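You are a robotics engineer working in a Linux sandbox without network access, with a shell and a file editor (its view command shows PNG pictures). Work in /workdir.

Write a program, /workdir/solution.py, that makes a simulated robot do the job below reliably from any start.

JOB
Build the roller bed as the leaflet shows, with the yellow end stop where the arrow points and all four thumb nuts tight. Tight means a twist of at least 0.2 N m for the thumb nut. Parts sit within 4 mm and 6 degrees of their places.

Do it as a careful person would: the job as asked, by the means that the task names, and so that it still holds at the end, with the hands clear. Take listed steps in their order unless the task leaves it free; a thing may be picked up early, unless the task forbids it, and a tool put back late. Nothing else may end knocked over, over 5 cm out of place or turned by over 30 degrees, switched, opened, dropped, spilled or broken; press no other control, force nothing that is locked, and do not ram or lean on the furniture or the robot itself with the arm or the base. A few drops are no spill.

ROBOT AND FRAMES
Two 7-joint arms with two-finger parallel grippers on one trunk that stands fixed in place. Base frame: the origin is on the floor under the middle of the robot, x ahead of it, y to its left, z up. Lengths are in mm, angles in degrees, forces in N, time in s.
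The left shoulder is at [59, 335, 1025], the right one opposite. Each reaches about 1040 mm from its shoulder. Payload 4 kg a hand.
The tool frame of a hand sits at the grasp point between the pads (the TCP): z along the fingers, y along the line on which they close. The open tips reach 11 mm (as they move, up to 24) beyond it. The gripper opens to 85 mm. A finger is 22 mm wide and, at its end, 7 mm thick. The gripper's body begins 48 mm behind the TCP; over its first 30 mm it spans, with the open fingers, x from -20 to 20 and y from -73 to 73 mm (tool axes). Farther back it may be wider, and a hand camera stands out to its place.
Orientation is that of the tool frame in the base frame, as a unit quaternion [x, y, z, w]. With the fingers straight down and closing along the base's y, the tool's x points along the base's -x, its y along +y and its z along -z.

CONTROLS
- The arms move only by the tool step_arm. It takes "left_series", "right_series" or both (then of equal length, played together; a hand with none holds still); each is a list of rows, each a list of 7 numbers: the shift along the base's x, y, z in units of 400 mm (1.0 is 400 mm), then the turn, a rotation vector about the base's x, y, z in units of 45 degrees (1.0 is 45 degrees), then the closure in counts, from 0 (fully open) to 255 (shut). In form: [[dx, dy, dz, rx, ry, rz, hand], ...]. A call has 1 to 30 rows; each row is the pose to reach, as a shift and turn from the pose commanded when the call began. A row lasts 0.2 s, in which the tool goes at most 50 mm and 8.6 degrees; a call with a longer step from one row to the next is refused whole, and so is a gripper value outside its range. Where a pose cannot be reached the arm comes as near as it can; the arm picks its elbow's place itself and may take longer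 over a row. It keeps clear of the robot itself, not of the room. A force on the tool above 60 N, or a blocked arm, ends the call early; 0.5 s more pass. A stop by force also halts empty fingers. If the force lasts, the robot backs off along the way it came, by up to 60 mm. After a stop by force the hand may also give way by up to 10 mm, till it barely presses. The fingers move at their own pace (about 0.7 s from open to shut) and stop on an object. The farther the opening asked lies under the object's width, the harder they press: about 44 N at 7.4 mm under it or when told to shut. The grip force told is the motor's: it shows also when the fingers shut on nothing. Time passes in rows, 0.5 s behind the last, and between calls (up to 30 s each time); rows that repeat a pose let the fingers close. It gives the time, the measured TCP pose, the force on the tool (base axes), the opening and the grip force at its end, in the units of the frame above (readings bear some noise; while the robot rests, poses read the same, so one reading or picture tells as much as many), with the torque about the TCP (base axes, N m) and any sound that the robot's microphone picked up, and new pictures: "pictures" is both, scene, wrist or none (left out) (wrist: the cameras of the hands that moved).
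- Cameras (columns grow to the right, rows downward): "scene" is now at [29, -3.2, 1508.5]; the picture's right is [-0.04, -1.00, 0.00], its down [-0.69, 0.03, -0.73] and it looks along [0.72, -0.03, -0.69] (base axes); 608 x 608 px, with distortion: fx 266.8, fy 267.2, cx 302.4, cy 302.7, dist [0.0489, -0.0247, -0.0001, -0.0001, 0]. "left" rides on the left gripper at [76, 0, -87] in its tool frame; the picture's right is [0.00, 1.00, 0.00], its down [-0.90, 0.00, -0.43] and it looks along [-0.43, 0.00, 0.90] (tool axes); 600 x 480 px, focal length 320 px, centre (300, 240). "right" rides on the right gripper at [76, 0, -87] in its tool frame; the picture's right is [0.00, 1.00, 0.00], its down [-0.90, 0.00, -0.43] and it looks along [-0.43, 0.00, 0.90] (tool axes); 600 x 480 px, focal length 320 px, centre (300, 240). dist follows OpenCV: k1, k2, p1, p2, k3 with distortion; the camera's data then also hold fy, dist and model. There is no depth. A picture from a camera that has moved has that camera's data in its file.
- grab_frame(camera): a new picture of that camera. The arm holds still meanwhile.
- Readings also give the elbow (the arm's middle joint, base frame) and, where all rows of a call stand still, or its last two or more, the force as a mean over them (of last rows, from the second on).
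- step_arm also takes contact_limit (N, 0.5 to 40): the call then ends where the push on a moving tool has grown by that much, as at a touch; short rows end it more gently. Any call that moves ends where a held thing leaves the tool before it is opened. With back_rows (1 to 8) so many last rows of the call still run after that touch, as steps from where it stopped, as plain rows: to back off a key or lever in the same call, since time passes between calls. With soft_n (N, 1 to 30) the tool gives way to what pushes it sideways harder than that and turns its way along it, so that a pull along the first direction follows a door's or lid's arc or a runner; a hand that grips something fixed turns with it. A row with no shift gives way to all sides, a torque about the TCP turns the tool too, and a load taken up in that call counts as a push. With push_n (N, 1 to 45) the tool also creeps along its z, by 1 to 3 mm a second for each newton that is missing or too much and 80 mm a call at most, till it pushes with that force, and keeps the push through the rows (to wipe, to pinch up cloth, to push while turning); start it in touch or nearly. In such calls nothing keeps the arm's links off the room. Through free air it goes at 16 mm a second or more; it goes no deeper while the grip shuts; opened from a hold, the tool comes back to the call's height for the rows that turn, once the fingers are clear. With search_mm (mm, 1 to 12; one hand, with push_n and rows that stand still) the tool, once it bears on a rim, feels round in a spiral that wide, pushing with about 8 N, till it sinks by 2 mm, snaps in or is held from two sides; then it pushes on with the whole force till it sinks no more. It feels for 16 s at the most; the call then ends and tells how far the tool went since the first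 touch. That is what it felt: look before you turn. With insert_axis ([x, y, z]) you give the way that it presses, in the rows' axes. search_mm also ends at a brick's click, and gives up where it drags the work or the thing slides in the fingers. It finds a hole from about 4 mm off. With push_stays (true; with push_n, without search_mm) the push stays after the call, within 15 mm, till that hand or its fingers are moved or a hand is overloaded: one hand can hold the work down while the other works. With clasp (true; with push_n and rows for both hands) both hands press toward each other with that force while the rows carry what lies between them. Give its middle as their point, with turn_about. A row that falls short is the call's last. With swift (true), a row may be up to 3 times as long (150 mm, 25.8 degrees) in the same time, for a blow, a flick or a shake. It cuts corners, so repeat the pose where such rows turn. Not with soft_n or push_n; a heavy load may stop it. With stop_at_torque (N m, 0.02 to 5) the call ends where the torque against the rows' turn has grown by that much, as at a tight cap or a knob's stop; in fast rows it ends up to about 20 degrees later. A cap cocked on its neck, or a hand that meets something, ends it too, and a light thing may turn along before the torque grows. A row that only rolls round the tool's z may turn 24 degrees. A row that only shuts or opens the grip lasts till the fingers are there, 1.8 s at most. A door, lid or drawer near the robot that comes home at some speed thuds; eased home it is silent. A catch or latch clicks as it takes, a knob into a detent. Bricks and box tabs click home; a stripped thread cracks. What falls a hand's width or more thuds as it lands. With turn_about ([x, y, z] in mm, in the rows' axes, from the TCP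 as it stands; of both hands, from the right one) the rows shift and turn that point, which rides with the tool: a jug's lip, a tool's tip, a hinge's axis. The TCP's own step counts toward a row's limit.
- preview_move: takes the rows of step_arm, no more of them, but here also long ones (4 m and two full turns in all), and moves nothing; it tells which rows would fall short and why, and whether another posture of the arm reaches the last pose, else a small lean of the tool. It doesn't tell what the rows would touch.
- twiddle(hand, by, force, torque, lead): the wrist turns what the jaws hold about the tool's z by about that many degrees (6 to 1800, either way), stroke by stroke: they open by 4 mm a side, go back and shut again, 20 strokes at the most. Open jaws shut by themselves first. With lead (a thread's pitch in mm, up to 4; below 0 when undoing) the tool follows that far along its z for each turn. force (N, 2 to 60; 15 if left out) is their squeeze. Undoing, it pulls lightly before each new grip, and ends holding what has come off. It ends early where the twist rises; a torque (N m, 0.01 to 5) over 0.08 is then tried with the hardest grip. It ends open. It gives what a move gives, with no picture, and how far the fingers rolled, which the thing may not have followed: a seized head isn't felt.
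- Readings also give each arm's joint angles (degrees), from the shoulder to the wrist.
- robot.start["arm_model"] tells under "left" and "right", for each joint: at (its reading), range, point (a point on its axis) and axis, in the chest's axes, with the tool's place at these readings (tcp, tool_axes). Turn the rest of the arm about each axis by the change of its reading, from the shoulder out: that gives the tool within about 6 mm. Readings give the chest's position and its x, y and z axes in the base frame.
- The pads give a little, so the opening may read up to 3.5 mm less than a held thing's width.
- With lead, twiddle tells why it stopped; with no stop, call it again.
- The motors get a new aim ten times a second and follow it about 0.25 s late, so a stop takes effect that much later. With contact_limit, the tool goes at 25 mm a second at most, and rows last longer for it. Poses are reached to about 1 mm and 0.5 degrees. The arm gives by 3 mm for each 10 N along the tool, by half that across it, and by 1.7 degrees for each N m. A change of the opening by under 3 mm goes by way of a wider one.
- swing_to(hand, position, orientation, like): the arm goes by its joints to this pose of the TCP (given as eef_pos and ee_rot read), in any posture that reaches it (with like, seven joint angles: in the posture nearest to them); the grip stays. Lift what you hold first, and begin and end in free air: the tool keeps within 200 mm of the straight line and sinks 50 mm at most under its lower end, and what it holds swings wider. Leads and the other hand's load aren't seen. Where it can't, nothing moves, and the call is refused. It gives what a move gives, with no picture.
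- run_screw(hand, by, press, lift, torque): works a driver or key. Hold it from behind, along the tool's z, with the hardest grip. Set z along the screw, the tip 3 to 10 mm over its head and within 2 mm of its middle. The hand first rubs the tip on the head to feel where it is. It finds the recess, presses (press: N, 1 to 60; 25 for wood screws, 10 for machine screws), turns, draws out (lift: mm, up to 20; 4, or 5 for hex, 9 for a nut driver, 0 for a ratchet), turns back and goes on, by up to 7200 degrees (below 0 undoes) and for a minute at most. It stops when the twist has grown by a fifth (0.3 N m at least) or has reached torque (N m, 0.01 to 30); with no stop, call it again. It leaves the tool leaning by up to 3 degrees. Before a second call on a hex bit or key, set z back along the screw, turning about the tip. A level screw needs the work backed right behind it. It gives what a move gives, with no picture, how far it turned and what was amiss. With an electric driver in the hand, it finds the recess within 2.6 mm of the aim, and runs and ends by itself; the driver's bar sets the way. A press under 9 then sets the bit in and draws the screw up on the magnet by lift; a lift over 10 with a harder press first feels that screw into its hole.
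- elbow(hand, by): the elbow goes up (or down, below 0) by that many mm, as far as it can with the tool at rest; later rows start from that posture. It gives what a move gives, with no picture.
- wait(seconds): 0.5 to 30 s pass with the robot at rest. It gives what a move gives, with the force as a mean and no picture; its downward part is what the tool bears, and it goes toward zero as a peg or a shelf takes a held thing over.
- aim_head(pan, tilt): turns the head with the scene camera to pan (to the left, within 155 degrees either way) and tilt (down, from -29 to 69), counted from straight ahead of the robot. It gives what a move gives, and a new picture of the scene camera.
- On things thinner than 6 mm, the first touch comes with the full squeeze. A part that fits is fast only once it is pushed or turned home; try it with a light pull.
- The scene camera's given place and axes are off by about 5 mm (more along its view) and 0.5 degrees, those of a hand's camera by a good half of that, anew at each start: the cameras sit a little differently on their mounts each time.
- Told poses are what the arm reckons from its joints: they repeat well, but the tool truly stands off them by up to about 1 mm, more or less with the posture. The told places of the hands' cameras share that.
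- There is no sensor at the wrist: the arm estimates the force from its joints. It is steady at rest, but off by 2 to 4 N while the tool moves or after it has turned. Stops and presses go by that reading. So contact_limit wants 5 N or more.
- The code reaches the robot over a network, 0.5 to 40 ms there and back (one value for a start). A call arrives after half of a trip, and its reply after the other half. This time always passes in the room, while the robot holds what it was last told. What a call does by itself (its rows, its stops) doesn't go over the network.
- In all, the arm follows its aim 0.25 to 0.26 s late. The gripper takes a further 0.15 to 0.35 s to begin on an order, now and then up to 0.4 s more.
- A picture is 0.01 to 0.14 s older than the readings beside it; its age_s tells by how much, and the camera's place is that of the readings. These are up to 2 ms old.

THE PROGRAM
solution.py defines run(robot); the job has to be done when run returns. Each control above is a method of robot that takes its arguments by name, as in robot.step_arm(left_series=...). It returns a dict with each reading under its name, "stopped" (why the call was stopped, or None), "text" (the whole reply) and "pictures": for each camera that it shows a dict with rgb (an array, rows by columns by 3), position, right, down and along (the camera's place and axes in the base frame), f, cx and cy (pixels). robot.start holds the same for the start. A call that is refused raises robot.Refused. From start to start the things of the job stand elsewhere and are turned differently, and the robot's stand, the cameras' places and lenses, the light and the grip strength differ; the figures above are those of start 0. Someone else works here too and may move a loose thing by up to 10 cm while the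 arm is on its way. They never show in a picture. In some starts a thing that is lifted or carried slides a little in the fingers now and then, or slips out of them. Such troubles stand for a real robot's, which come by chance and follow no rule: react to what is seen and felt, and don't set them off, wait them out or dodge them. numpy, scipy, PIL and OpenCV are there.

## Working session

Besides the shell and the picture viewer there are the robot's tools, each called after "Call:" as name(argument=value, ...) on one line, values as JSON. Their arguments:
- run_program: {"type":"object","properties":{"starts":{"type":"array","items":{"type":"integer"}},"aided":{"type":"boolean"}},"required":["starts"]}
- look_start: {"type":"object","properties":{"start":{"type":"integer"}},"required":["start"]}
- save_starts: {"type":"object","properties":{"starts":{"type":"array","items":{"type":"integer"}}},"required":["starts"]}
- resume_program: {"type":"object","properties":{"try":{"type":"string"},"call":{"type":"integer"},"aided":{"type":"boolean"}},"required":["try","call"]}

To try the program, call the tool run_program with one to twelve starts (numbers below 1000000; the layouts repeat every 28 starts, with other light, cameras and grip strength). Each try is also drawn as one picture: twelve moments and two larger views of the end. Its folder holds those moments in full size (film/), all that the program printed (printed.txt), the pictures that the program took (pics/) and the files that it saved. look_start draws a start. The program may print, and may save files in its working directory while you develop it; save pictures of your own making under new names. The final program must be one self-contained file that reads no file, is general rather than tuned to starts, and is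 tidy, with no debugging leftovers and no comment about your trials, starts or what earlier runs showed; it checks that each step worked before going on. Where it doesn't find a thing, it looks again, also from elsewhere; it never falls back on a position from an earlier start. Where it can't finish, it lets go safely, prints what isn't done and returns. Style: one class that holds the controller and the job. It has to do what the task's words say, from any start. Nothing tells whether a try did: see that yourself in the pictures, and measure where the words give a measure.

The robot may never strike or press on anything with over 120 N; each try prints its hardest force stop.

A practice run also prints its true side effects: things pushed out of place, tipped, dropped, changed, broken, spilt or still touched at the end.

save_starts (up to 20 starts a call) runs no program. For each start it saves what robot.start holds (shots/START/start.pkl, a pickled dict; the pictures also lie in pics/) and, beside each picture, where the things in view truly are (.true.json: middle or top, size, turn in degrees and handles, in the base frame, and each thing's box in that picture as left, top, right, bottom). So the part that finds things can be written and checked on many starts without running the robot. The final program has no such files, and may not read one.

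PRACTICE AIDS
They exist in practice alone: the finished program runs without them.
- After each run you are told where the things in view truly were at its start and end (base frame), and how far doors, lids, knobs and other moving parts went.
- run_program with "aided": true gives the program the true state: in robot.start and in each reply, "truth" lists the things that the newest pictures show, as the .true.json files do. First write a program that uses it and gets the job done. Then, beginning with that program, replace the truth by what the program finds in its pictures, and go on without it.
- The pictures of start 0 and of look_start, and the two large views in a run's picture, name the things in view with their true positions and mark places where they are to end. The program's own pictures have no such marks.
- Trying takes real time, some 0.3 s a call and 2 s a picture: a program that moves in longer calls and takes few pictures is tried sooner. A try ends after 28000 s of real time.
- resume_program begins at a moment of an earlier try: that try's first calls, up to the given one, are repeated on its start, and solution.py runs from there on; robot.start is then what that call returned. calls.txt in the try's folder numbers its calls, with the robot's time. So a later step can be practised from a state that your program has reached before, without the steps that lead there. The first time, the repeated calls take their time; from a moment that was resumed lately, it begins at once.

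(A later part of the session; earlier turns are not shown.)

```bash
cd /workdir && cat src/c_job.py | head -420
```

```text
    # ------------------------------------------------------------ moving

    def measured(self, hand):
        tool = pose(*self.reading[hand + "_eef_pos"])
        tool[:3, :3] = Rotation.from_quat(self.reading[hand + "_ee_rot"]).as_matrix()
        return tool

    def row(self, hand, goal):
        start = self.aim[hand]
        turn = Rotation.from_matrix(goal[:3, :3] @ start[:3, :3].T).as_rotvec(degrees=True)
        closure = np.clip(255 * (1 - self.opening[hand] / 85.3), 0, 255)
        return np.r_[(goal - start)[:3, 3] / 400, turn / 45, closure].tolist()

    def follow(self, tracks, **stops):
        """Takes hands through lists of poses. Tells whether nothing stopped them."""
        for first in range(0, max(map(len, tracks.values())), 30):
            stretch = {hand: track[first:first + 30] for hand, track in tracks.items()}
            series = {hand + "_series": [self.row(hand, step) for step in stretch[hand]] for hand in tracks}
            self.reading = self.robot.step_arm(**series, **stops)
            for hand in tracks:
                self.aim[hand] = stretch[hand][-1]
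            self.note("move", hands=list(tracks))
            if self.reading["stopped"]:
                self.aim.update({hand: self.measured(hand) for hand in tracks})
            self.check_hold()
            if self.reading["stopped"]:
                return False
        return True

    def check_hold(self):
        for hand, part in self.held.items():
            if part and self.reading[hand + "_width"] < 0.5 * part.width:
                self.held[hand], self.parts = None, self.others(part)
                raise RuntimeError(f"the {part.name} slipped out of the fingers")

    def move(self, goals, pace=45.0, **stops):
        """Takes hands straight to their goals, pace mm a row at most."""
        starts = {hand: figures(self.aim[hand]) for hand in goals}
        ways = {hand: figures(goals[hand]) - starts[hand] for hand in goals}
        count = int(max(max(norm(way[:3]) / pace, norm(way[3:]) / 7.5) for way in ways.values())) + 1
        shares = np.minimum(np.arange(1, count + 2) / count, 1)
        return self.follow({hand: [pose(*starts[hand] + share * ways[hand]) for share in shares] for hand in goals},
                           **stops)

    def wiggle(self, hand, place, height, size):
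        """Lowers the held part to a height over a place, to and fro in all directions so that holes find their studs."""
        goal, shares = self.over(hand, place, height), np.arange(1, 29) / 28
        drop = self.aim[hand][2, 3] - goal[2, 3]
        sways = [pose(z=drop * max(1 - share / 0.8, 0), yaw=360 * share)[:3] @ [size * np.sin(8 * np.pi * share), 0, 0, 1]
                 for share in shares]
        self.follow({hand: [pose(*sway) @ goal for sway in sways] + [goal] * 2})

    def glide(self, hand, goal):
        """A move through free air, where the arm should end as aimed."""
        for _ in range(2):
            if not self.move({hand: goal}, 35.0 if self.held[hand] else 45.0):
                raise RuntimeError(f"the {hand} hand was stopped: {self.reading['stopped']}")
            error = offset(goal, self.measured(hand))
            if norm(error[:3]) < 1.8 and norm(error[3:]) < 0.8:
                return
            self.aim[hand] = self.measured(hand)
            if norm(error[:3]) > 12:
                raise RuntimeError(f"the {hand} hand didn't get where it was sent")

    def obstacles(self, part):
        """Points on everything but this part."""
        return np.vstack([carry(other.pose, other.model.skin) for other in self.others(part)] + [[0, 0, TABLE]])

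    def safe_height(self, hand):
        """The lowest TCP height at which the hand and what it holds pass over everything."""
        part = self.held[hand]
        top = self.obstacles(part)[:, 2].max()
        if not part:
            return top + 50
        return top + 18 + self.aim[hand][2, 3] - carry(self.aim[hand] @ part.grip, part.model.skin)[:, 2].min()

    def travel(self, hand, goal):
        """Up, across and down; a held part is turned first and then carried along the middle of the table."""
        height, start = self.safe_height(hand), self.aim[hand]
        across = raised(goal, max(height - goal[2, 3], 0))
        route = [raised(start, max(height - start[2, 3], 0))]
        if self.held[hand] and abs(start[1, 3] - goal[1, 3]) > 60:
            lane = pose(LANE - goal[0, 3]) @ across
            route += [pose(y=start[1, 3] - goal[1, 3]) @ lane, lane]
        for step in route + [across, goal]:
            if norm(offset(self.aim[hand], step)) > 0.5:
                self.glide(hand, step)

    def set_opening(self, hand, opening):
        self.opening[hand] = opening
        self.reading = self.robot.step_arm(**{hand + "_series": [self.row(hand, self.aim[hand])]})
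        self.note("grip", hands=[hand])

    def close_on(self, hand, name, width):
        self.set_opening(hand, 0.0)
        if not -3.5 < self.reading[hand + "_width"] - width < 2:
            raise RuntimeError(f"the fingers didn't close on the {name}")

    @staticmethod
    def lookout(hand, place=LOOKOUTS[0]):
        """From here a hand's camera looks down on its half of the table."""
        return tool_pose(place[0], place[1] * HANDS[hand] - 20, TABLE + place[2], lean=27)

    def unfold(self):
        """Swings the arms to their lookouts, with the elbows up and the wrists mid-range; one may have to wait for the other."""
        for hand in [*HANDS] * 2:
            goal = self.lookout(hand)
            if norm(offset(goal, self.measured(hand))) > 5:
                with suppress(self.robot.Refused):
                    self.reading = self.robot.swing_to(
                        hand=hand, position=goal[:3, 3].tolist(), like=[5, 10, 0, 90, 0, 55, 0],
                        orientation=Rotation.from_matrix(goal[:3, :3]).as_quat().tolist())
                    self.aim[hand] = self.measured(hand) if self.reading["stopped"] else goal

    def overview(self, place):
        """Pictures of the table from both hands."""
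        self.opening = dict.fromkeys(HANDS, 85.0)
        self.move({hand: self.lookout(hand, place) for hand in HANDS})
        return [self.look(hand) for hand in HANDS]

    def make_way(self, hand):
        """Parks the other arm to the side."""
        other, = HANDS.keys() - {hand}
        parked = tool_pose(520, 430 * HANDS[other], TABLE + 260, lean=10)
        if norm(offset(self.aim[other], parked)) > 10:
            self.travel(other, parked)

    # ------------------------------------------------------------ choosing hand and grasp

    @staticmethod
    def stretch(hand, tool):
        """From the shoulder to the wrist."""
        return tool[:3, 3] - WRIST * tool[:3, 2] - SHOULDER * [1, HANDS[hand], 1]

    def strain(self, hand, tool):
        """How awkward a pose is for an arm."""
        stretch, lean = self.stretch(hand, tool), np.degrees(np.arcsin(np.clip(tool[2, 0], -1, 1)))
        length, outward, across = norm(stretch), heading(tool) * HANDS[hand], -tool[1, 3] * HANDS[hand]
        if not 300 < length < FULL_REACH or abs(outward) > 125 or across > 260 or lean < -28 or tool[2, 2] > -0.38:
            return HOPELESS
        slope = np.arcsin(stretch[2] / length) - np.arccos((length ** 2 + FOREARM ** 2 - UPPER_ARM ** 2) / (2 * length * FOREARM))
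        forearm = np.r_[np.cos(slope) * stretch[:2] / norm(stretch[:2]), np.sin(slope)]
        wrist_bend = np.degrees(np.arccos(forearm @ tool[:3, 2]))
        excesses = length - EASY_REACH, 2 * (25 - wrist_bend), wrist_bend - 100, outward - 45, across - 150, abs(lean - 18) - 22
        return sum(max(excess, 0) for excess in excesses) + 0.01 * length + 0.05 * abs(outward)

    def ways(self, parts, grasps, goals, hands=HANDS, room=lambda tool, width: 0):
        """For each hand, grasp and part, the easiest of the goals to bring it to; room rates the fingers' room there."""
        for hand, grasp in product(hands, grasps):
            starts = [(self.strain(hand, raised(part.pose @ turn @ grasp.pose, 0.7 * LOOK)), part, turn)
                      for part in parts for turn in part.posture.turns
                      if (part.pose @ turn @ grasp.pose)[2, 0] < 0.72]  # leaning further, the fingers hide the part
            if any(start[0] < HOPELESS for start in starts):
                cost, goal = cheapest([(self.strain(hand, raised(goal @ grasp.pose, 50)), goal) for goal in goals],
                                      lambda goal: room(goal @ grasp.pose, grasp.width))
                cost += grasp.dislike + 12 * self.setbacks * np.random.random()  # after a setback, try it differently
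                for strain, part, turn in starts:
                    yield cost + strain, SimpleNamespace(hand=hand, grasp=grasp, part=part, start=part.pose @ turn, goal=goal)

    def crowding(self, part, tool, width):
        """How much the open gripper lacks room among the things round a part."""
        points = carry(inv(tool), self.obstacles(part))
        points = points[norm(points, axis=1) < 200]
        return 25 * max(4 - distances(points, np.r_[gripper_solids(width + 16), CAMERA_BODY]).min(initial=4), 0)

    def easiest(self, ways):
        """The way with the least strain on the arm and the most room for the fingers, if there is one."""
        least, way = cheapest(
            [(cost + 2 * abs(sway), SimpleNamespace(**vars(way), sway=pose(y=sway)))
             for cost, way in ways if cost < HOPELESS for sway in way.grasp.sways],
            lambda way: self.crowding(way.part, way.start @ way.grasp.pose @ way.sway, way.grasp.width))
        self.note("plan", *([way.part.name, way.hand, round(least), way.sway[1, 3], figures(way.start @ way.grasp.pose).round(), figures(way.goal @ way.grasp.pose).round()] if way else []))
        return way

    # ------------------------------------------------------------ taking and placing

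    def sight(self, hand, part):
        """Makes sure by a close picture that a part lies where it is thought to."""
        view, expected = self.look(hand), part.pose
        if part is self.base:
            return self.track_base(view)
        if self.measure([view], part, LYING):
            self.mind_notches(view, part)
            if norm(offset(expected, part.pose)) < 25:
                return
        self.parts = self.others(part)
        raise RuntimeError(f"the {part.name} isn't where it was")

    def take_hold(self, way):
        """Looks at a part from above, and closes the fingers on it."""
        if not way:
            raise RuntimeError("a part is out of the hands' reach")
        hand, part, width, grasp = way.hand, way.part, way.grasp.width, way.grasp.pose @ way.sway
        part.pose = way.start
        self.make_way(hand)
        self.opening[hand] = 60.0
        self.travel(hand, raised(part.pose @ grasp, LOOK))
        self.sight(hand, part)
        self.opening[hand] = width + 16.0
        self.glide(hand, pose(*35 * (part.pose @ part.posture.frame)[:3, 2]) @ part.pose @ grasp)
        self.sight(hand, part)
        self.move({hand: part.pose @ grasp}, 5.0, contact_limit=14)
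        if norm(offset(part.pose @ grasp, self.aim[hand])[:3]) > 4:
            raise RuntimeError(f"the fingers met something on their way to the {part.name}")
        self.close_on(hand, part.name, width)

    def pick(self, way):
        self.take_hold(way)
        part = self.held[way.hand] = way.part
        part.grip, part.width = inv(way.grasp.pose), way.grasp.width

    def measure_held(self, view, hand):
        part = self.held[hand]
        if not self.measure([view], part, HELD, (12, 8, 5, 3, 2, 2), [view.tool @ slide @ part.grip for slide in SLIDES[1:]]):
            raise RuntimeError(f"the {part.name} isn't in the fingers as it was taken")
        part.grip = inv(view.tool) @ part.pose

    def misfit(self, part, slot):
        """How far the two ends of a part are from where a slot has them, in the slot's axes."""
        ends = np.outer(SIGNS, [part.model.edges[:, 0].max(), 0, 0])
        return carry(inv(self.base.pose @ slot) @ part.pose, ends) - ends

    def inspect(self, hand, slot):
        """Measures the held part and the base in one picture, and gives the misfit."""
        view = self.look(hand)
        self.measure_held(view, hand)
        self.track_base(view)
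        self.note("misfit", self.misfit(self.held[hand], slot).round(2).ravel(), self.reading[hand + "_contact_force"])
        return self.misfit(self.held[hand], slot)

    def over(self, hand, place, height):
        """The tool pose that has the held part so high over a place."""
        return raised(place, height) @ inv(self.held[hand].grip)

    def line_up(self, hand, slot):
        """Brings the held part right over its slot."""
        hover = KINDS[self.held[hand].name].hover
        for _ in range(4):
            self.glide(hand, self.over(hand, self.base.pose @ slot, hover))
            if abs(self.inspect(hand, slot) - [0, 0, hover]).max() < 3:
                return
        raise RuntimeError(f"the {self.held[hand].name} doesn't keep still in the fingers")

    def pass_ledges(self, hand, slot, ledges, size):
        """Works the held part down past the heights at which its holes may catch. Tells whether it went."""
        self.move({hand: self.over(hand, self.base.pose @ slot, max(ledges) + 1)}, 3.0)
        self.wiggle(hand, self.base.pose @ slot, min(ledges) - 4.5, size)
        return self.inspect(hand, slot)[:, 2].max() < min(ledges) - 1.8

    def thread_on(self, hand, slot, size):
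        """Lowers a rail, keeper or stop onto its two studs, and a rail on past the ends of their threads."""
        tips = [z for _, y, z in carry(inv(slot), STUDS) if abs(y) < 1]
        if not self.pass_ledges(hand, slot, tips, size):
            return False
        if min(tips) > RAIL and not any(self.pass_ledges(hand, slot, [RAIL], size) for size in (3, 4, 2.5, 4.5)):
            return False
        self.move({hand: self.over(hand, level(self.held[hand].pose), slot[2, 3] + 0.3)}, 4.0, contact_limit=14)
        return self.inspect(hand, slot)[:, 2].max() < 7

    def lay_in(self, hand, slot):
        """Lowers a roller into its notches."""
        self.move({hand: self.over(hand, self.base.pose @ slot, 0.3)}, 4.0, contact_limit=14)
        return self.inspect(hand, slot)[:, 2].max() < 4.5

    def start_nut(self, hand, slot, size):
        """Sets a nut on its stud; if it stays on the tip, the hand feels round for the stud."""
        self.move({hand: self.over(hand, self.base.pose @ slot, 4)})
        self.wiggle(hand, self.base.pose @ slot, -0.5, size / 2)
        if self.inspect(hand, slot)[:, 2].mean() < 1.5:
            return True
        self.follow({hand: [self.aim[hand]] * 3}, push_n=10, search_mm=4, insert_axis=[0, 0, -1])
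        self.aim[hand] = self.measured(hand)
        return self.inspect(hand, slot)[:, 2].mean() < 1.5

    def lower(self, hand, slot, size):
        """Lowers the held part into its slot. Tells whether it is ready to be let go."""
        name = self.held[hand].name
        if name == "roller":
            return self.lay_in(hand, slot)
        return self.start_nut(hand, slot, size) if name == "nut" else self.thread_on(hand, slot, size)

    def release(self, hand):
        part, self.held[hand] = self.held[hand], None
        self.set_opening(hand, part.width + 8.0)
        self.glide(hand, raised(self.aim[hand], 40))

    def seat(self, hand, slot):
        part = self.held[hand]
        hover = KINDS[part.name].hover
        above = self.over(hand, self.base.pose @ slot, hover)
        self.travel(hand, raised(above, max(self.safe_height(hand) - above[2, 3], 0)))
        self.inspect(hand, slot)
        for size in (2, 3, 4, 2.5):
            self.line_up(hand, slot)
            if self.lower(hand, slot, size):
                return self.release(hand)
            self.move({hand: raised(self.aim[hand], hover - self.misfit(part, slot)[:, 2].min())}, 6.0)
        raise RuntimeError(f"the {part.name} doesn't go into its place")

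    def check_seated(self, hand, part, slot):
        """Looks from above and from aside whether a part that has been let go sits in its slot."""
        self.opening[hand], part.pose = 60.0, self.base.pose @ slot
        above, views = raised(self.aim[hand], 50), []
        for tool in (above, min((above @ pose(y=s * 70) for s in SIGNS), key=lambda tool: self.strain(hand, tool))):
            self.glide(hand, tool)
            views.append(self.look(hand))
        self.track_base(views[0])
        self.fit(views, [(self.base, STEADY), (views[1], 2 * TOLD)])
        part.pose, part.stray = self.base.pose @ slot, True
        if not self.measure(views, part, SEATED):
            self.parts = self.others(part)
            raise RuntimeError(f"the {part.name} isn't seen at its place")
        self.note("seated", self.misfit(part, slot).round(2).ravel())
        if self.slot_index(part) is None:
            raise RuntimeError(f"the {part.name} doesn't sit well in its place")

    def slot_index(self, part):
        """Which of the open slots a part sits in, if any; a nut may have run down its stud."""
        for index, slot in enumerate(self.open_slots.get(part.name, [])):
            for turn, run in product(KINDS[part.name].postures[0].turns, (0, 3, NUT_RUN) if part.name == "nut" else (0,)):
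                upright = part.pose[2, 2] > 0.99 or part.name == "roller"
                if upright and abs(self.misfit(part, raised(slot @ turn, -run))).max() <= 3.5:
                    return index
        return None

    def finish(self, part):
        """Takes a part that sits in an open slot as a piece of the base; a nut is tightened first."""
        index = self.slot_index(part)
        slot, edges = self.open_slots[part.name][index], part.model.edges
        if part.name == "nut":
            slot = raised(slot, -NUT_RUN)
            self.tighten(part, slot)
        edges = np.c_[carry(slot, edges[:, :3]), edges[:, 3:6] @ slot[:3, :3].T, edges[:, 6]]
        self.base.model = shape([self.base.model.edges, edges], [*self.base.model.solids, *part.model.solids @ inv(slot)])
        self.parts = self.others(part)
        self.seated.append((part.name, slot))
        del self.open_slots[part.name][index]
        self.setbacks = 0

    # ------------------------------------------------------------ tightening

    @staticmethod
    def on_nut(nut, yaw, lift=0.0):
        return tool_pose(*nut.pose[:2, 3], nut.pose[2, 3] + 10 + fingertip(NUT) + lift, yaw)

    def stroke(self, hand, nut):
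        """Turns a nut by one stroke with a light grip; the open fingers go back above the fins. Tells whether all went smoothly."""
        yaws = np.linspace(STROKE / 2, -STROKE / 2, 13)
        self.opening[hand] = NUT - 2.5
        turned = self.follow({hand: [self.on_nut(nut, yaw, (yaw - yaws[0]) / 360 * PITCH) for yaw in yaws]})
        if not turned or self.reading[hand + "_width"] < NUT - 2.4:
            return False
        nut.pose = raised(nut.pose, -STROKE / 360 * PITCH)
        self.opening[hand] = NUT + 12.0
        back = [self.on_nut(nut, yaw, 22) for yaw in [*yaws[::-1], yaws[0]]]
        self.follow({hand: [self.aim[hand], *back, self.on_nut(nut, yaws[0], 8), self.on_nut(nut, yaws[0])]})
        return norm(offset(self.on_nut(nut, yaws[0]), self.measured(hand))[:3]) < 3.5

    def twist(self, hand, nut):
        """Turns a nut on in small steps with the hardest grip. Tells whether it is tight.

        The torque reading is rough, so a twist short of firm counts only if it forces the fingers over the knob's lobes."""
        torques = []
        for yaw in STROKE / 2 - np.array([4, 0, 4, 0]):  # with open fingers, to learn the reading's zero
            self.follow({hand: [self.on_nut(nut, yaw)] * 2})
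            torques.append(self.reading[hand + "_wrist_torque"][2])
        zero, twist, widths = np.mean(torques), 0.0, []
        self.set_opening(hand, 0.0)
        for yaw in STROKE / 2 - np.arange(6, 140, 6):
            self.follow({hand: [self.on_nut(nut, yaw)] * 2})
            torques.append(self.reading[hand + "_wrist_torque"][2])
            widths.append(self.reading[hand + "_width"])
            twist = max(twist, np.mean(torques[-2:]) - zero)
            if twist >= FIRM or (twist >= TIGHT + 0.05 and widths[-1] > min(widths) + 1):
                self.note("twists", np.round(torques - zero, 2), round(zero, 2), self.reading[hand + "_grasp_force"], "TIGHT")
                return True
        self.note("twists", np.round(torques - zero, 2), round(zero, 2), self.reading[hand + "_grasp_force"], "LOOSE")
        return False

    def tighten(self, nut, seat):
        """Runs a nut that rests on its stud down to its seat, and on till it is tight."""
        hand = min(HANDS, key=lambda hand: norm(self.stretch(hand, self.on_nut(nut, 0))))
        self.make_way(hand)
        tight = False
        for _ in range(6):
            self.opening[hand] = NUT + 12.0
            self.travel(hand, raised(self.on_nut(nut, STROKE / 2), 35))
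            view = self.look(hand)
            self.track_base(view)
            if not self.measure([view], nut, np.array([3, 3, 4, 0.1, 0.1, 0.1])):
                raise RuntimeError("a nut isn't on its stud any more")
            gap = self.misfit(nut, seat)[:, 2].mean()
            self.note("gap", round(gap, 2), tight)
            if tight and gap < 2.5:
                return
            if not self.move({hand: self.on_nut(nut, STROKE / 2)}, 5.0, contact_limit=14):
                raise RuntimeError("the fingers met something on their way to a nut")
            strokes = max(round((gap + 1) / PITCH * 360 / STROKE), 1)
            tight = all(self.stroke(hand, nut) for _ in range(strokes)) and self.twist(hand, nut)
            self.set_opening(hand, NUT + 6.0)
            self.move({hand: raised(self.aim[hand], 25)})
        raise RuntimeError("a nut doesn't get tight")

    def install(self, parts):
        """Brings one of these parts to an open slot; rollers fill the bed from its middle."""
        slots, upright = self.open_slots[parts[0].name], parts[0].posture
        if parts[0].name == "roller":
            slots = [slot for slot in slots if abs(slot[0, 3]) == min(abs(other[0, 3]) for other in slots)]
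        goals = [self.base.pose @ slot @ turn for slot in slots for turn in upright.turns]
        way = self.easiest(self.ways(parts, upright.grasps, goals))
        self.pick(way)
        slot = inv(self.base.pose) @ way.goal
        self.seat(way.hand, slot)
        self.check_seated(way.hand, way.part, slot)
        self.finish(way.part)

    # ------------------------------------------------------------ putting parts down and righting them

    def free_places(self, part, lie, keep_free=NOWHERE):
```

```bash
cd /workdir && sed -n 420,700p src/c_job.py; cat src/dev.py src/script.py
```

```text
    def free_places(self, part, lie, keep_free=NOWHERE):
        """Poses with room for a part to lie in this posture, near where parts were laid out."""
        solids = [keep_free] + [other.model.solids @ inv(other.pose) for other in self.others(part)]
        rests = [place for name, place in self.laid_out if name == "roller"]
        if part.name == "roller":
            places = [place @ turn for place in rests for turn in lie.turns]
        else:
            solids += [ROLLER_REST @ inv(place) for place in rests]
            places = [level(place) @ pose(x, y, 0, yaw) @ lie.resting
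                      for (name, place), x, y, yaw in product(self.laid_out, (0, 50, -50), (0, 12, -12), range(0, 360, 45))
                      if name in ("rail", "keeper", part.name)]
        solids = np.vstack(solids + [TABLE_EDGES])
        room = np.array([distances(carry(place, part.model.skin[::3]), solids).min() for place in places])
        return [place for place, gap in zip(places, room) if gap >= min(room.max(), 20)]

    def put_down(self, hand, place):
        part = self.held[hand]
        self.travel(hand, self.over(hand, place, 20))
        with suppress(RuntimeError):
            self.measure_held(self.look(hand), hand)
        self.move({hand: self.over(hand, place, -0.5)}, 4.0, contact_limit=10)
        self.release(hand)
        part.pose = place
        part.posture = max(KINDS[part.name].postures, key=lambda lie: lie.resting[2, :3] @ place[2, :3])
        part.stray = part.posture is not KINDS[part.name].postures[0]

    def put_away(self, hand):
        """Puts the held part down at the free place that is easiest to reach."""
        part = self.held[hand]
        _, place = cheapest([(self.strain(hand, self.over(hand, place, 50)), place) for place in self.free_places(part, part.posture)],
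                            lambda place: self.crowding(part, self.over(hand, place, 0), part.width))
        if place is None:
            raise RuntimeError(f"there is no place to put the {part.name}")
        self.put_down(hand, place)

    def way_aside(self, part, places):
        return self.easiest(self.ways([part], part.posture.grasps, places, room=lambda *hand: self.crowding(part, *hand)))

    def shift(self, way):
        self.pick(way)
        self.put_down(way.hand, way.goal)

    def meetings(self, part):
        """For a fallen bar: the hand that holds it out, its pose then, and the better posture in which the other takes it."""
        postures = KINDS[part.name].postures
        better = postures[:-1] if part.posture.resting[2, 2] < -0.9 else postures[:1]
        for (hand, side), yaw, lie in product(HANDS.items(), (0, 180), better):
            place = pose(*MEETING, roll=-45 * side) @ pose(yaw=yaw) @ inv(part.posture.frame)
            if (place @ lie.frame)[:3, 2] @ pose(roll=45 * side)[:3, 2] > 0.9:
                yield hand, place, lie

    def way_to_meeting(self, part):
        return self.easiest(way for hand, place, _ in self.meetings(part)
                            for way in self.ways([part], part.posture.grasps, [place], [hand]))

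    def held_level(self, hand, place):
        """The tool pose that has the held part at a tilted place, but with the hand upright."""
        frame = self.held[hand].posture.frame
        return self.over(hand, level(place @ frame) @ inv(frame), place[2, 3] - TABLE)

    def hand_over(self, way):
        """Gives a fallen bar a quarter turn: one hand holds it out tilted, the other takes it and puts it down."""
        giver, part = way.hand, way.part
        taker, = HANDS.keys() - {giver}
        lie = next(lie for _, place, lie in self.meetings(part) if np.allclose(place, way.goal))
        self.pick(way)
        self.travel(giver, self.held_level(giver, way.goal))
        self.glide(giver, self.over(giver, way.goal, 0))
        self.measure_held(self.look(giver), giver)
        along = np.array([[0, 0, 15], [0, 0, -50]])
        theirs = carry(inv(part.grip), along)[:, 0]
        _, grasp = cheapest([(grasp.dislike + self.strain(taker, part.pose @ grasp.pose), grasp) for grasp in lie.grasps],
                            lambda grasp: 3 * max(70 - abs(carry(grasp.pose, along)[:, 0] - theirs).min(), 0))
        if not grasp:
            raise RuntimeError(f"the {part.name} can't be handed over")
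        self.opening[taker] = grasp.width + 16.0
        self.glide(taker, pose(*60 * (part.pose @ lie.frame)[:3, 2]) @ part.pose @ grasp.pose)
        self.move({taker: part.pose @ grasp.pose}, 5.0, contact_limit=14)
        self.close_on(taker, part.name, grasp.width)
        away = pose(*70 * (part.pose @ part.posture.frame)[:3, 2])
        self.held[giver], self.held[taker] = None, part
        self.set_opening(giver, part.width + 16.0)
        part.grip, part.width, part.posture = inv(grasp.pose), grasp.width, lie
        self.glide(giver, away @ self.aim[giver])
        self.make_way(taker)
        self.glide(taker, self.held_level(taker, way.goal))
        self.put_away(taker)

    def tidy(self, part):
        """Brings a part that has fallen a step nearer to standing upright at a free place."""
        postures = KINDS[part.name].postures
        if part.posture is postures[0] or part.name == "nut":
            better = [lie for lie in postures if lie.resting[2, 2] > part.posture.resting[2, 2]] or postures[:1]
            ways = (self.way_aside(part, self.free_places(part, lie)) for lie in better)
            return self.shift(next(filter(None, ways), None))
        way = self.way_to_meeting(part)
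        if way:
            return self.hand_over(way)
        places = [place for place in self.free_places(part, part.posture)
                  if self.way_to_meeting(SimpleNamespace(**{**vars(part), "pose": place}))]
        self.shift(self.way_aside(part, places))

    # ------------------------------------------------------------ bringing the far studs within reach

    def stud_reach(self, base_pose):
        """How far an arm must stretch to work upright over the worst stud."""
        studs = carry(base_pose, STUDS + [0, 0, 45])
        return max(min(norm(self.stretch(hand, tool_pose(*stud))) for hand in HANDS) for stud in studs)

    def plan_slide(self):
        """The shortest slide of the base that brings all studs within reach, and the parts that are in its way."""
        now, options = self.base.pose, []
        skew = heading(now) % 180 - 90
        for aside, share in product((0, 12, -12, 25, -25), (0.5, 1)):
            goal = pose(0, aside) @ now @ pose(yaw=-share * skew)
            while self.stud_reach(goal) > EASY_REACH + 5:
                goal = pose(-3) @ goal
            swept = np.vstack([KINDS["base"].model.solids @ inv(now @ nudge(done * offset(now, goal)))
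                               for done in (0.25, 0.5, 0.75, 1)])
            gaps = [(distances(carry(part.pose, part.model.skin), swept).min(), part)
                    for part in self.others(self.base)]
            cost = norm((goal - now)[:2, 3]) + sum(150 if gap < 6 else 2 * max(20 - gap, 0) for gap, _ in gaps)
            options.append((cost, goal, swept, [part for gap, part in gaps if gap < 6]))
        return min(options, key=lambda option: option[0])[1:]

    def slide_base(self):
        """Draws the base toward the robot by a rail or a keeper that sits on it."""
        goal, swept, in_the_way = self.plan_slide()
        self.note("slide", self.base.pose[:3, 3].round(), goal[:3, 3].round(), round(heading(goal)), [p.name for p in in_the_way])
        for part in in_the_way:
            self.shift(self.way_aside(part, self.free_places(part, part.posture, swept)))
        handle = "rail" if self.seated[-1][0] == "rail" else "keeper"
        handles = [SimpleNamespace(**{**vars(grasp), "pose": slot @ grasp.pose})
                   for name, slot in self.seated if name == handle for grasp in KINDS[name].postures[0].grasps]
        way = self.easiest(self.ways([self.base], handles, [goal]))
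        self.take_hold(way)
        hand, grasp = way.hand, way.grasp.pose
        self.move({hand: goal @ grasp}, 5.0)
        give = np.clip((self.aim[hand] - self.measured(hand))[:2, 3], -15, 15)
        self.move({hand: pose(*give) @ self.aim[hand]}, 5.0)
        self.base.pose = level(self.measured(hand) @ inv(grasp))
        self.move({hand: self.base.pose @ grasp}, 5.0)
        self.set_opening(hand, way.grasp.width + 16)
        self.glide(hand, raised(self.aim[hand], 90))
        self.track_base(self.look(hand))
        self.slides += 1

    # ------------------------------------------------------------ taking stock

    def examine(self, name, middle):
        """Looks at a spot from four sides, and adds the part of this kind if one lies there."""
        hand, views = "left" if middle[1] > -20 else "right", []
        self.make_way(hand)
        self.opening[hand] = 85.0
        for back, aside in ((40, 0), (50, 115), (150, 0), (50, -115)):
            tool = tool_pose(max(middle[0] - back, 480), np.clip(middle[1] + aside, -560, 560), TABLE + 170, lean=27)
            while norm(self.stretch(hand, tool)) > EASY_REACH:
                tool = pose(-10) @ tool
            self.travel(hand, tool)
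            views.append(self.look(hand))
        _, proof, part = max(self.suspects(views, name, middle, 40), key=lambda entry: entry[0], default=(0, 0, None))
        self.note("examine", name, middle.round(), round(proof, 2), *([figures(part.pose).round(1)] if part else []))
        if proof > KINDS[name].proof + 0.15:
            part.posture = max(KINDS[name].postures, key=lambda lie: lie.resting[2, :3] @ part.pose[2, :3])
            part.stray = True
            self.parts.append(part)

    def hunt(self, name, views):
        """Examines the spots where the pictures most likely show a missing part."""
        suspects = [entry for view in views for entry in self.suspects([view], name, view.pose[:2, 3] + [150, 0], 280)]
        examined = []
        for weight, proof, part in sorted(suspects, key=lambda entry: -entry[0]):
            middle = part.pose[:2, 3]
            if self.missing(name) and len(examined) < 3 and all(norm(middle - other) > 35 for other in examined):
                self.note("suspect", name, round(weight, 1), round(proof, 2), figures(part.pose).round())
                examined.append(middle)
                self.examine(name, middle)

    def find_base_again(self, views):
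        was, base = level(self.base.pose), self.base
        guesses = [was] + [guess for view in views for guess in self.likely_poses(
            view, base.model, pose(z=TABLE), np.ones_like(view.image[..., 0]), was[:2, 3], 130, 2)]
        fits = []
        for guess in guesses:
            base.pose = guess @ pose(yaw=180 * (guess[:3, 0] @ was[:3, 0] < 0))
            self.fit(views, [(base, LYING)])
            fits.append((self.agreement(views, base), base.pose))
        base.pose = max(fits, key=lambda entry: entry[0])[1]
        self.note("base again", np.round([f[0] for f in fits], 2), offset(was, base.pose).round(1))

    def first_survey(self):
        """Finds the parts as they are laid out, and with their help how the cameras sit."""
        for place in LOOKOUTS:
            views = self.overview(place)
            self.survey(views)
            if not self.missing("base"):
                break
        else:
            raise LookupError("the base is nowhere to be seen")
        self.base, = self.loose("base")
        self.calibrate(views)
        self.laid_out = [(part.name, part.pose) for part in self.others(self.base)]

    def take_stock(self):
        """Finds where everything is; what isn't where it was is hunted for from several lookouts."""
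        self.unfold()
        if not self.base:
            self.first_survey()
        else:
            views = self.overview(LOOKOUTS[0])
            self.find_base_again(views)
            for part in self.others(self.base):
                nearest = min(views, key=lambda view: norm((view.pose - part.pose)[:3, 3]))
                was = part.pose
                if not self.measure([nearest], part, LYING) or norm(offset(was, part.pose)[:3]) > 5:
                    self.parts = self.others(part)
        for place, name in product(LOOKOUTS, self.open_slots):
            if self.missing(name):
                self.hunt(name, self.overview(place))

    def let_go(self, hand):
        """Puts down what a hand holds, and lifts the hand clear."""
        part = self.held[hand]
        if part:
            with suppress(RuntimeError):
                if self.move({hand: raised(self.aim[hand], 45)}, 5.0, contact_limit=20):
                    self.put_away(hand)
        if self.held[hand]:
            self.held[hand], self.parts = None, self.others(part)
            self.move({hand: raised(self.aim[hand], TABLE - self.aim[hand][2, 3])}, 5.0, contact_limit=10)
        self.set_opening(hand, min(self.reading[hand + "_width"] + 8, 85))
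        for _ in range(2):
            self.move({hand: raised(self.aim[hand], max(TABLE + 170 - self.aim[hand][2, 3], 0))})

    # ------------------------------------------------------------ the job

    def advance(self):
        """Does the next thing: fallen parts come first, then the leaflet's next step."""
        name = next(name for name, slots in self.open_slots.items() if slots)
        strays = [part for part in self.parts if part.stray]
        placed = [part for part in self.loose(name) if self.slot_index(part) is not None]
        handle = self.seated and self.seated[-1][0] != "roller"
        if placed:
            self.finish(placed[0])
        elif strays and strays[0].posture is KINDS[name].postures[0]:
            self.install(strays[:1])
        elif strays:
            self.tidy(strays[0])
        elif handle and self.slides < 3 and self.stud_reach(self.base.pose) > EASY_REACH + 20:
            self.slide_base()
        elif self.loose(name):
            self.install(self.loose(name))
        else:
            raise LookupError(f"a {name} is nowhere to be seen")

    def build(self):
        """Does the job; after a setback it lets go, takes stock and goes on."""
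        while any(self.open_slots.values()) and self.setbacks < PATIENCE:
            try:
                self.take_stock()
                while any(self.open_slots.values()):
                    self.advance()
            except (RuntimeError, self.robot.Refused) as setback:
                print(f"Setback: {setback}.")
                self.note("SETBACK", setback)
                self.setbacks += 1
            except LookupError as loss:
                print(f"Giving up: {loss}.")
                self.setbacks = PATIENCE
            for hand in HANDS:
                with suppress(RuntimeError, self.robot.Refused):
                    self.let_go(hand)
        undone = [f"{len(slots)} x {name}" for name, slots in self.open_slots.items() if slots]
        print("Not done: " + ", ".join(undone) if undone else "The roller bed is built and its four nuts are tight.")


import pickle, traceback, os, time
np.set_printoptions(precision=2, suppress=True, linewidth=200)
class Counter:
    def __init__(s, robot, n=0): s.r = robot; s.n = n; s.start = robot.start; s.Refused = robot.Refused; s.last = None
    def __getattr__(s, k):
        f = getattr(s.r, k)
        def g(**a):
            s.n += 1; s.last = f(**a)
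            if k in ('twiddle',): LOG.write(f'{s.n} {k} {a} -> {[l for l in s.last["text"].split(chr(10)) if not l.startswith(("left_","right_","chest","head"))]} {[q for q in s.last if not q.startswith(("left_","right_"))]}\n')
            return s.last
        return g
FULL={'base':'roller bed base','rail':'notched rail','keeper':'keeper strip','roller':'roller','stop':'end stop','nut':'thumb nut'}
class Dev(RollerBedBuilder):
    def note(s, *a, hands=(), view=None, part=None):
        l = s.reading; x = ''
        for h in hands:
            x += f" | {h[0]} {figures(s.aim[h]).round(1)[:5]} e{(figures(s.measured(h))-figures(s.aim[h])).round(1)} F{l[h+'_contact_force']} T{l[h+'_wrist_torque']} w{l[h+'_width']} J{[round(j) for j in l[h+'_joint angles']]}"
        if hands and l['stopped']: x += ' STOP ' + str(l['stopped'])
        if hands and 'sound' in l['text'].lower(): x += ' SOUND ' + ' '.join(t for t in l['text'].split('\n') if 'sound' in t.lower())
        LOG.write(f"{s.robot.n} t{l['clock']:.0f} " + ' '.join(map(str, a)) + x + '\n'); LOG.flush()
        if view is not None: s.shots.setdefault(view.n, []).append(pickle.dumps((part.name, part.pose, a)))
    def look(s, hand):
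        v = super().look(hand); v.n = s.robot.n
        pic = s.robot.last['pictures'][hand]
        pickle.dump(dict(pic=pic, hand=hand, truth=s.robot.last.get('truth'), state=s.state()), open(f'v{v.n:04d}.pkl', 'wb'))
        return v
    def state(s): return {k: v for k, v in s.__dict__.items() if k not in ('robot', 'shots')} | {'reading': {k: v for k, v in s.reading.items() if k != 'pictures'}}
    def truth(s, name, near):
        t = [t for t in s.robot.last.get('truth', []) if t['name'] == FULL[name]]
        if t:
            t = min(t, key=lambda t: norm(np.array(t['centre'][:2]) - near)); s.note('TRUTH', name, t['centre'], t['yaw'], t['tilt'], t['foot_top_z'])
    def examine(s, name, middle):
        super().examine(name, middle); s.truth(name, middle)
    def finish(s, part):
        super().finish(part); s.checkpoint(part.name)
    def take_stock(s):
        s.checkpoint('stock'); super().take_stock(); s.checkpoint('stocked')
    def checkpoint(s, name):
        s.note('CHECKPOINT', name); pickle.dump(s.state(), open(f'c{s.robot.n:04d}.pkl', 'wb'))
def relink(j):
    for p in j.parts:
        p.posture = max(KINDS[p.name].postures, key=lambda lie: lie.resting[2, :3] @ p.posture.resting[2, :3])
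        if p.name != 'base': p.model = KINDS[p.name].model
def run(robot):
    global LOG
    LOG = open('log.txt', 'w'); t0 = time.time()
    j = Dev(Counter(robot)); j.shots = {}; j.run_name = None; START = int(os.getcwd().split('start')[-1]) if 'start' in os.getcwd() else None; print(os.getcwd()) if START is None else 0
    for name, call in RESUME:
        state = pickle.load(open(f'/workdir/runs/{name}/c{call:04d}.pkl', 'rb'))
        if abs(state['reading']['clock'] - robot.start['clock']) < 3 and norm(np.subtract(state['reading']['left_eef_pos'], robot.start.get('left_eef_pos', state['reading']['left_eef_pos']))) < 2:
            j.__dict__.update(state); j.robot.n = call; j.run_name = name; relink(j)
    try: script(j)
    except Exception: LOG.write(traceback.format_exc()); print(traceback.format_exc()[-300:])
    LOG.write(f'real {time.time()-t0:.0f}\n'); LOG.close()
RESUME=[]
def script(j): j.build()
```

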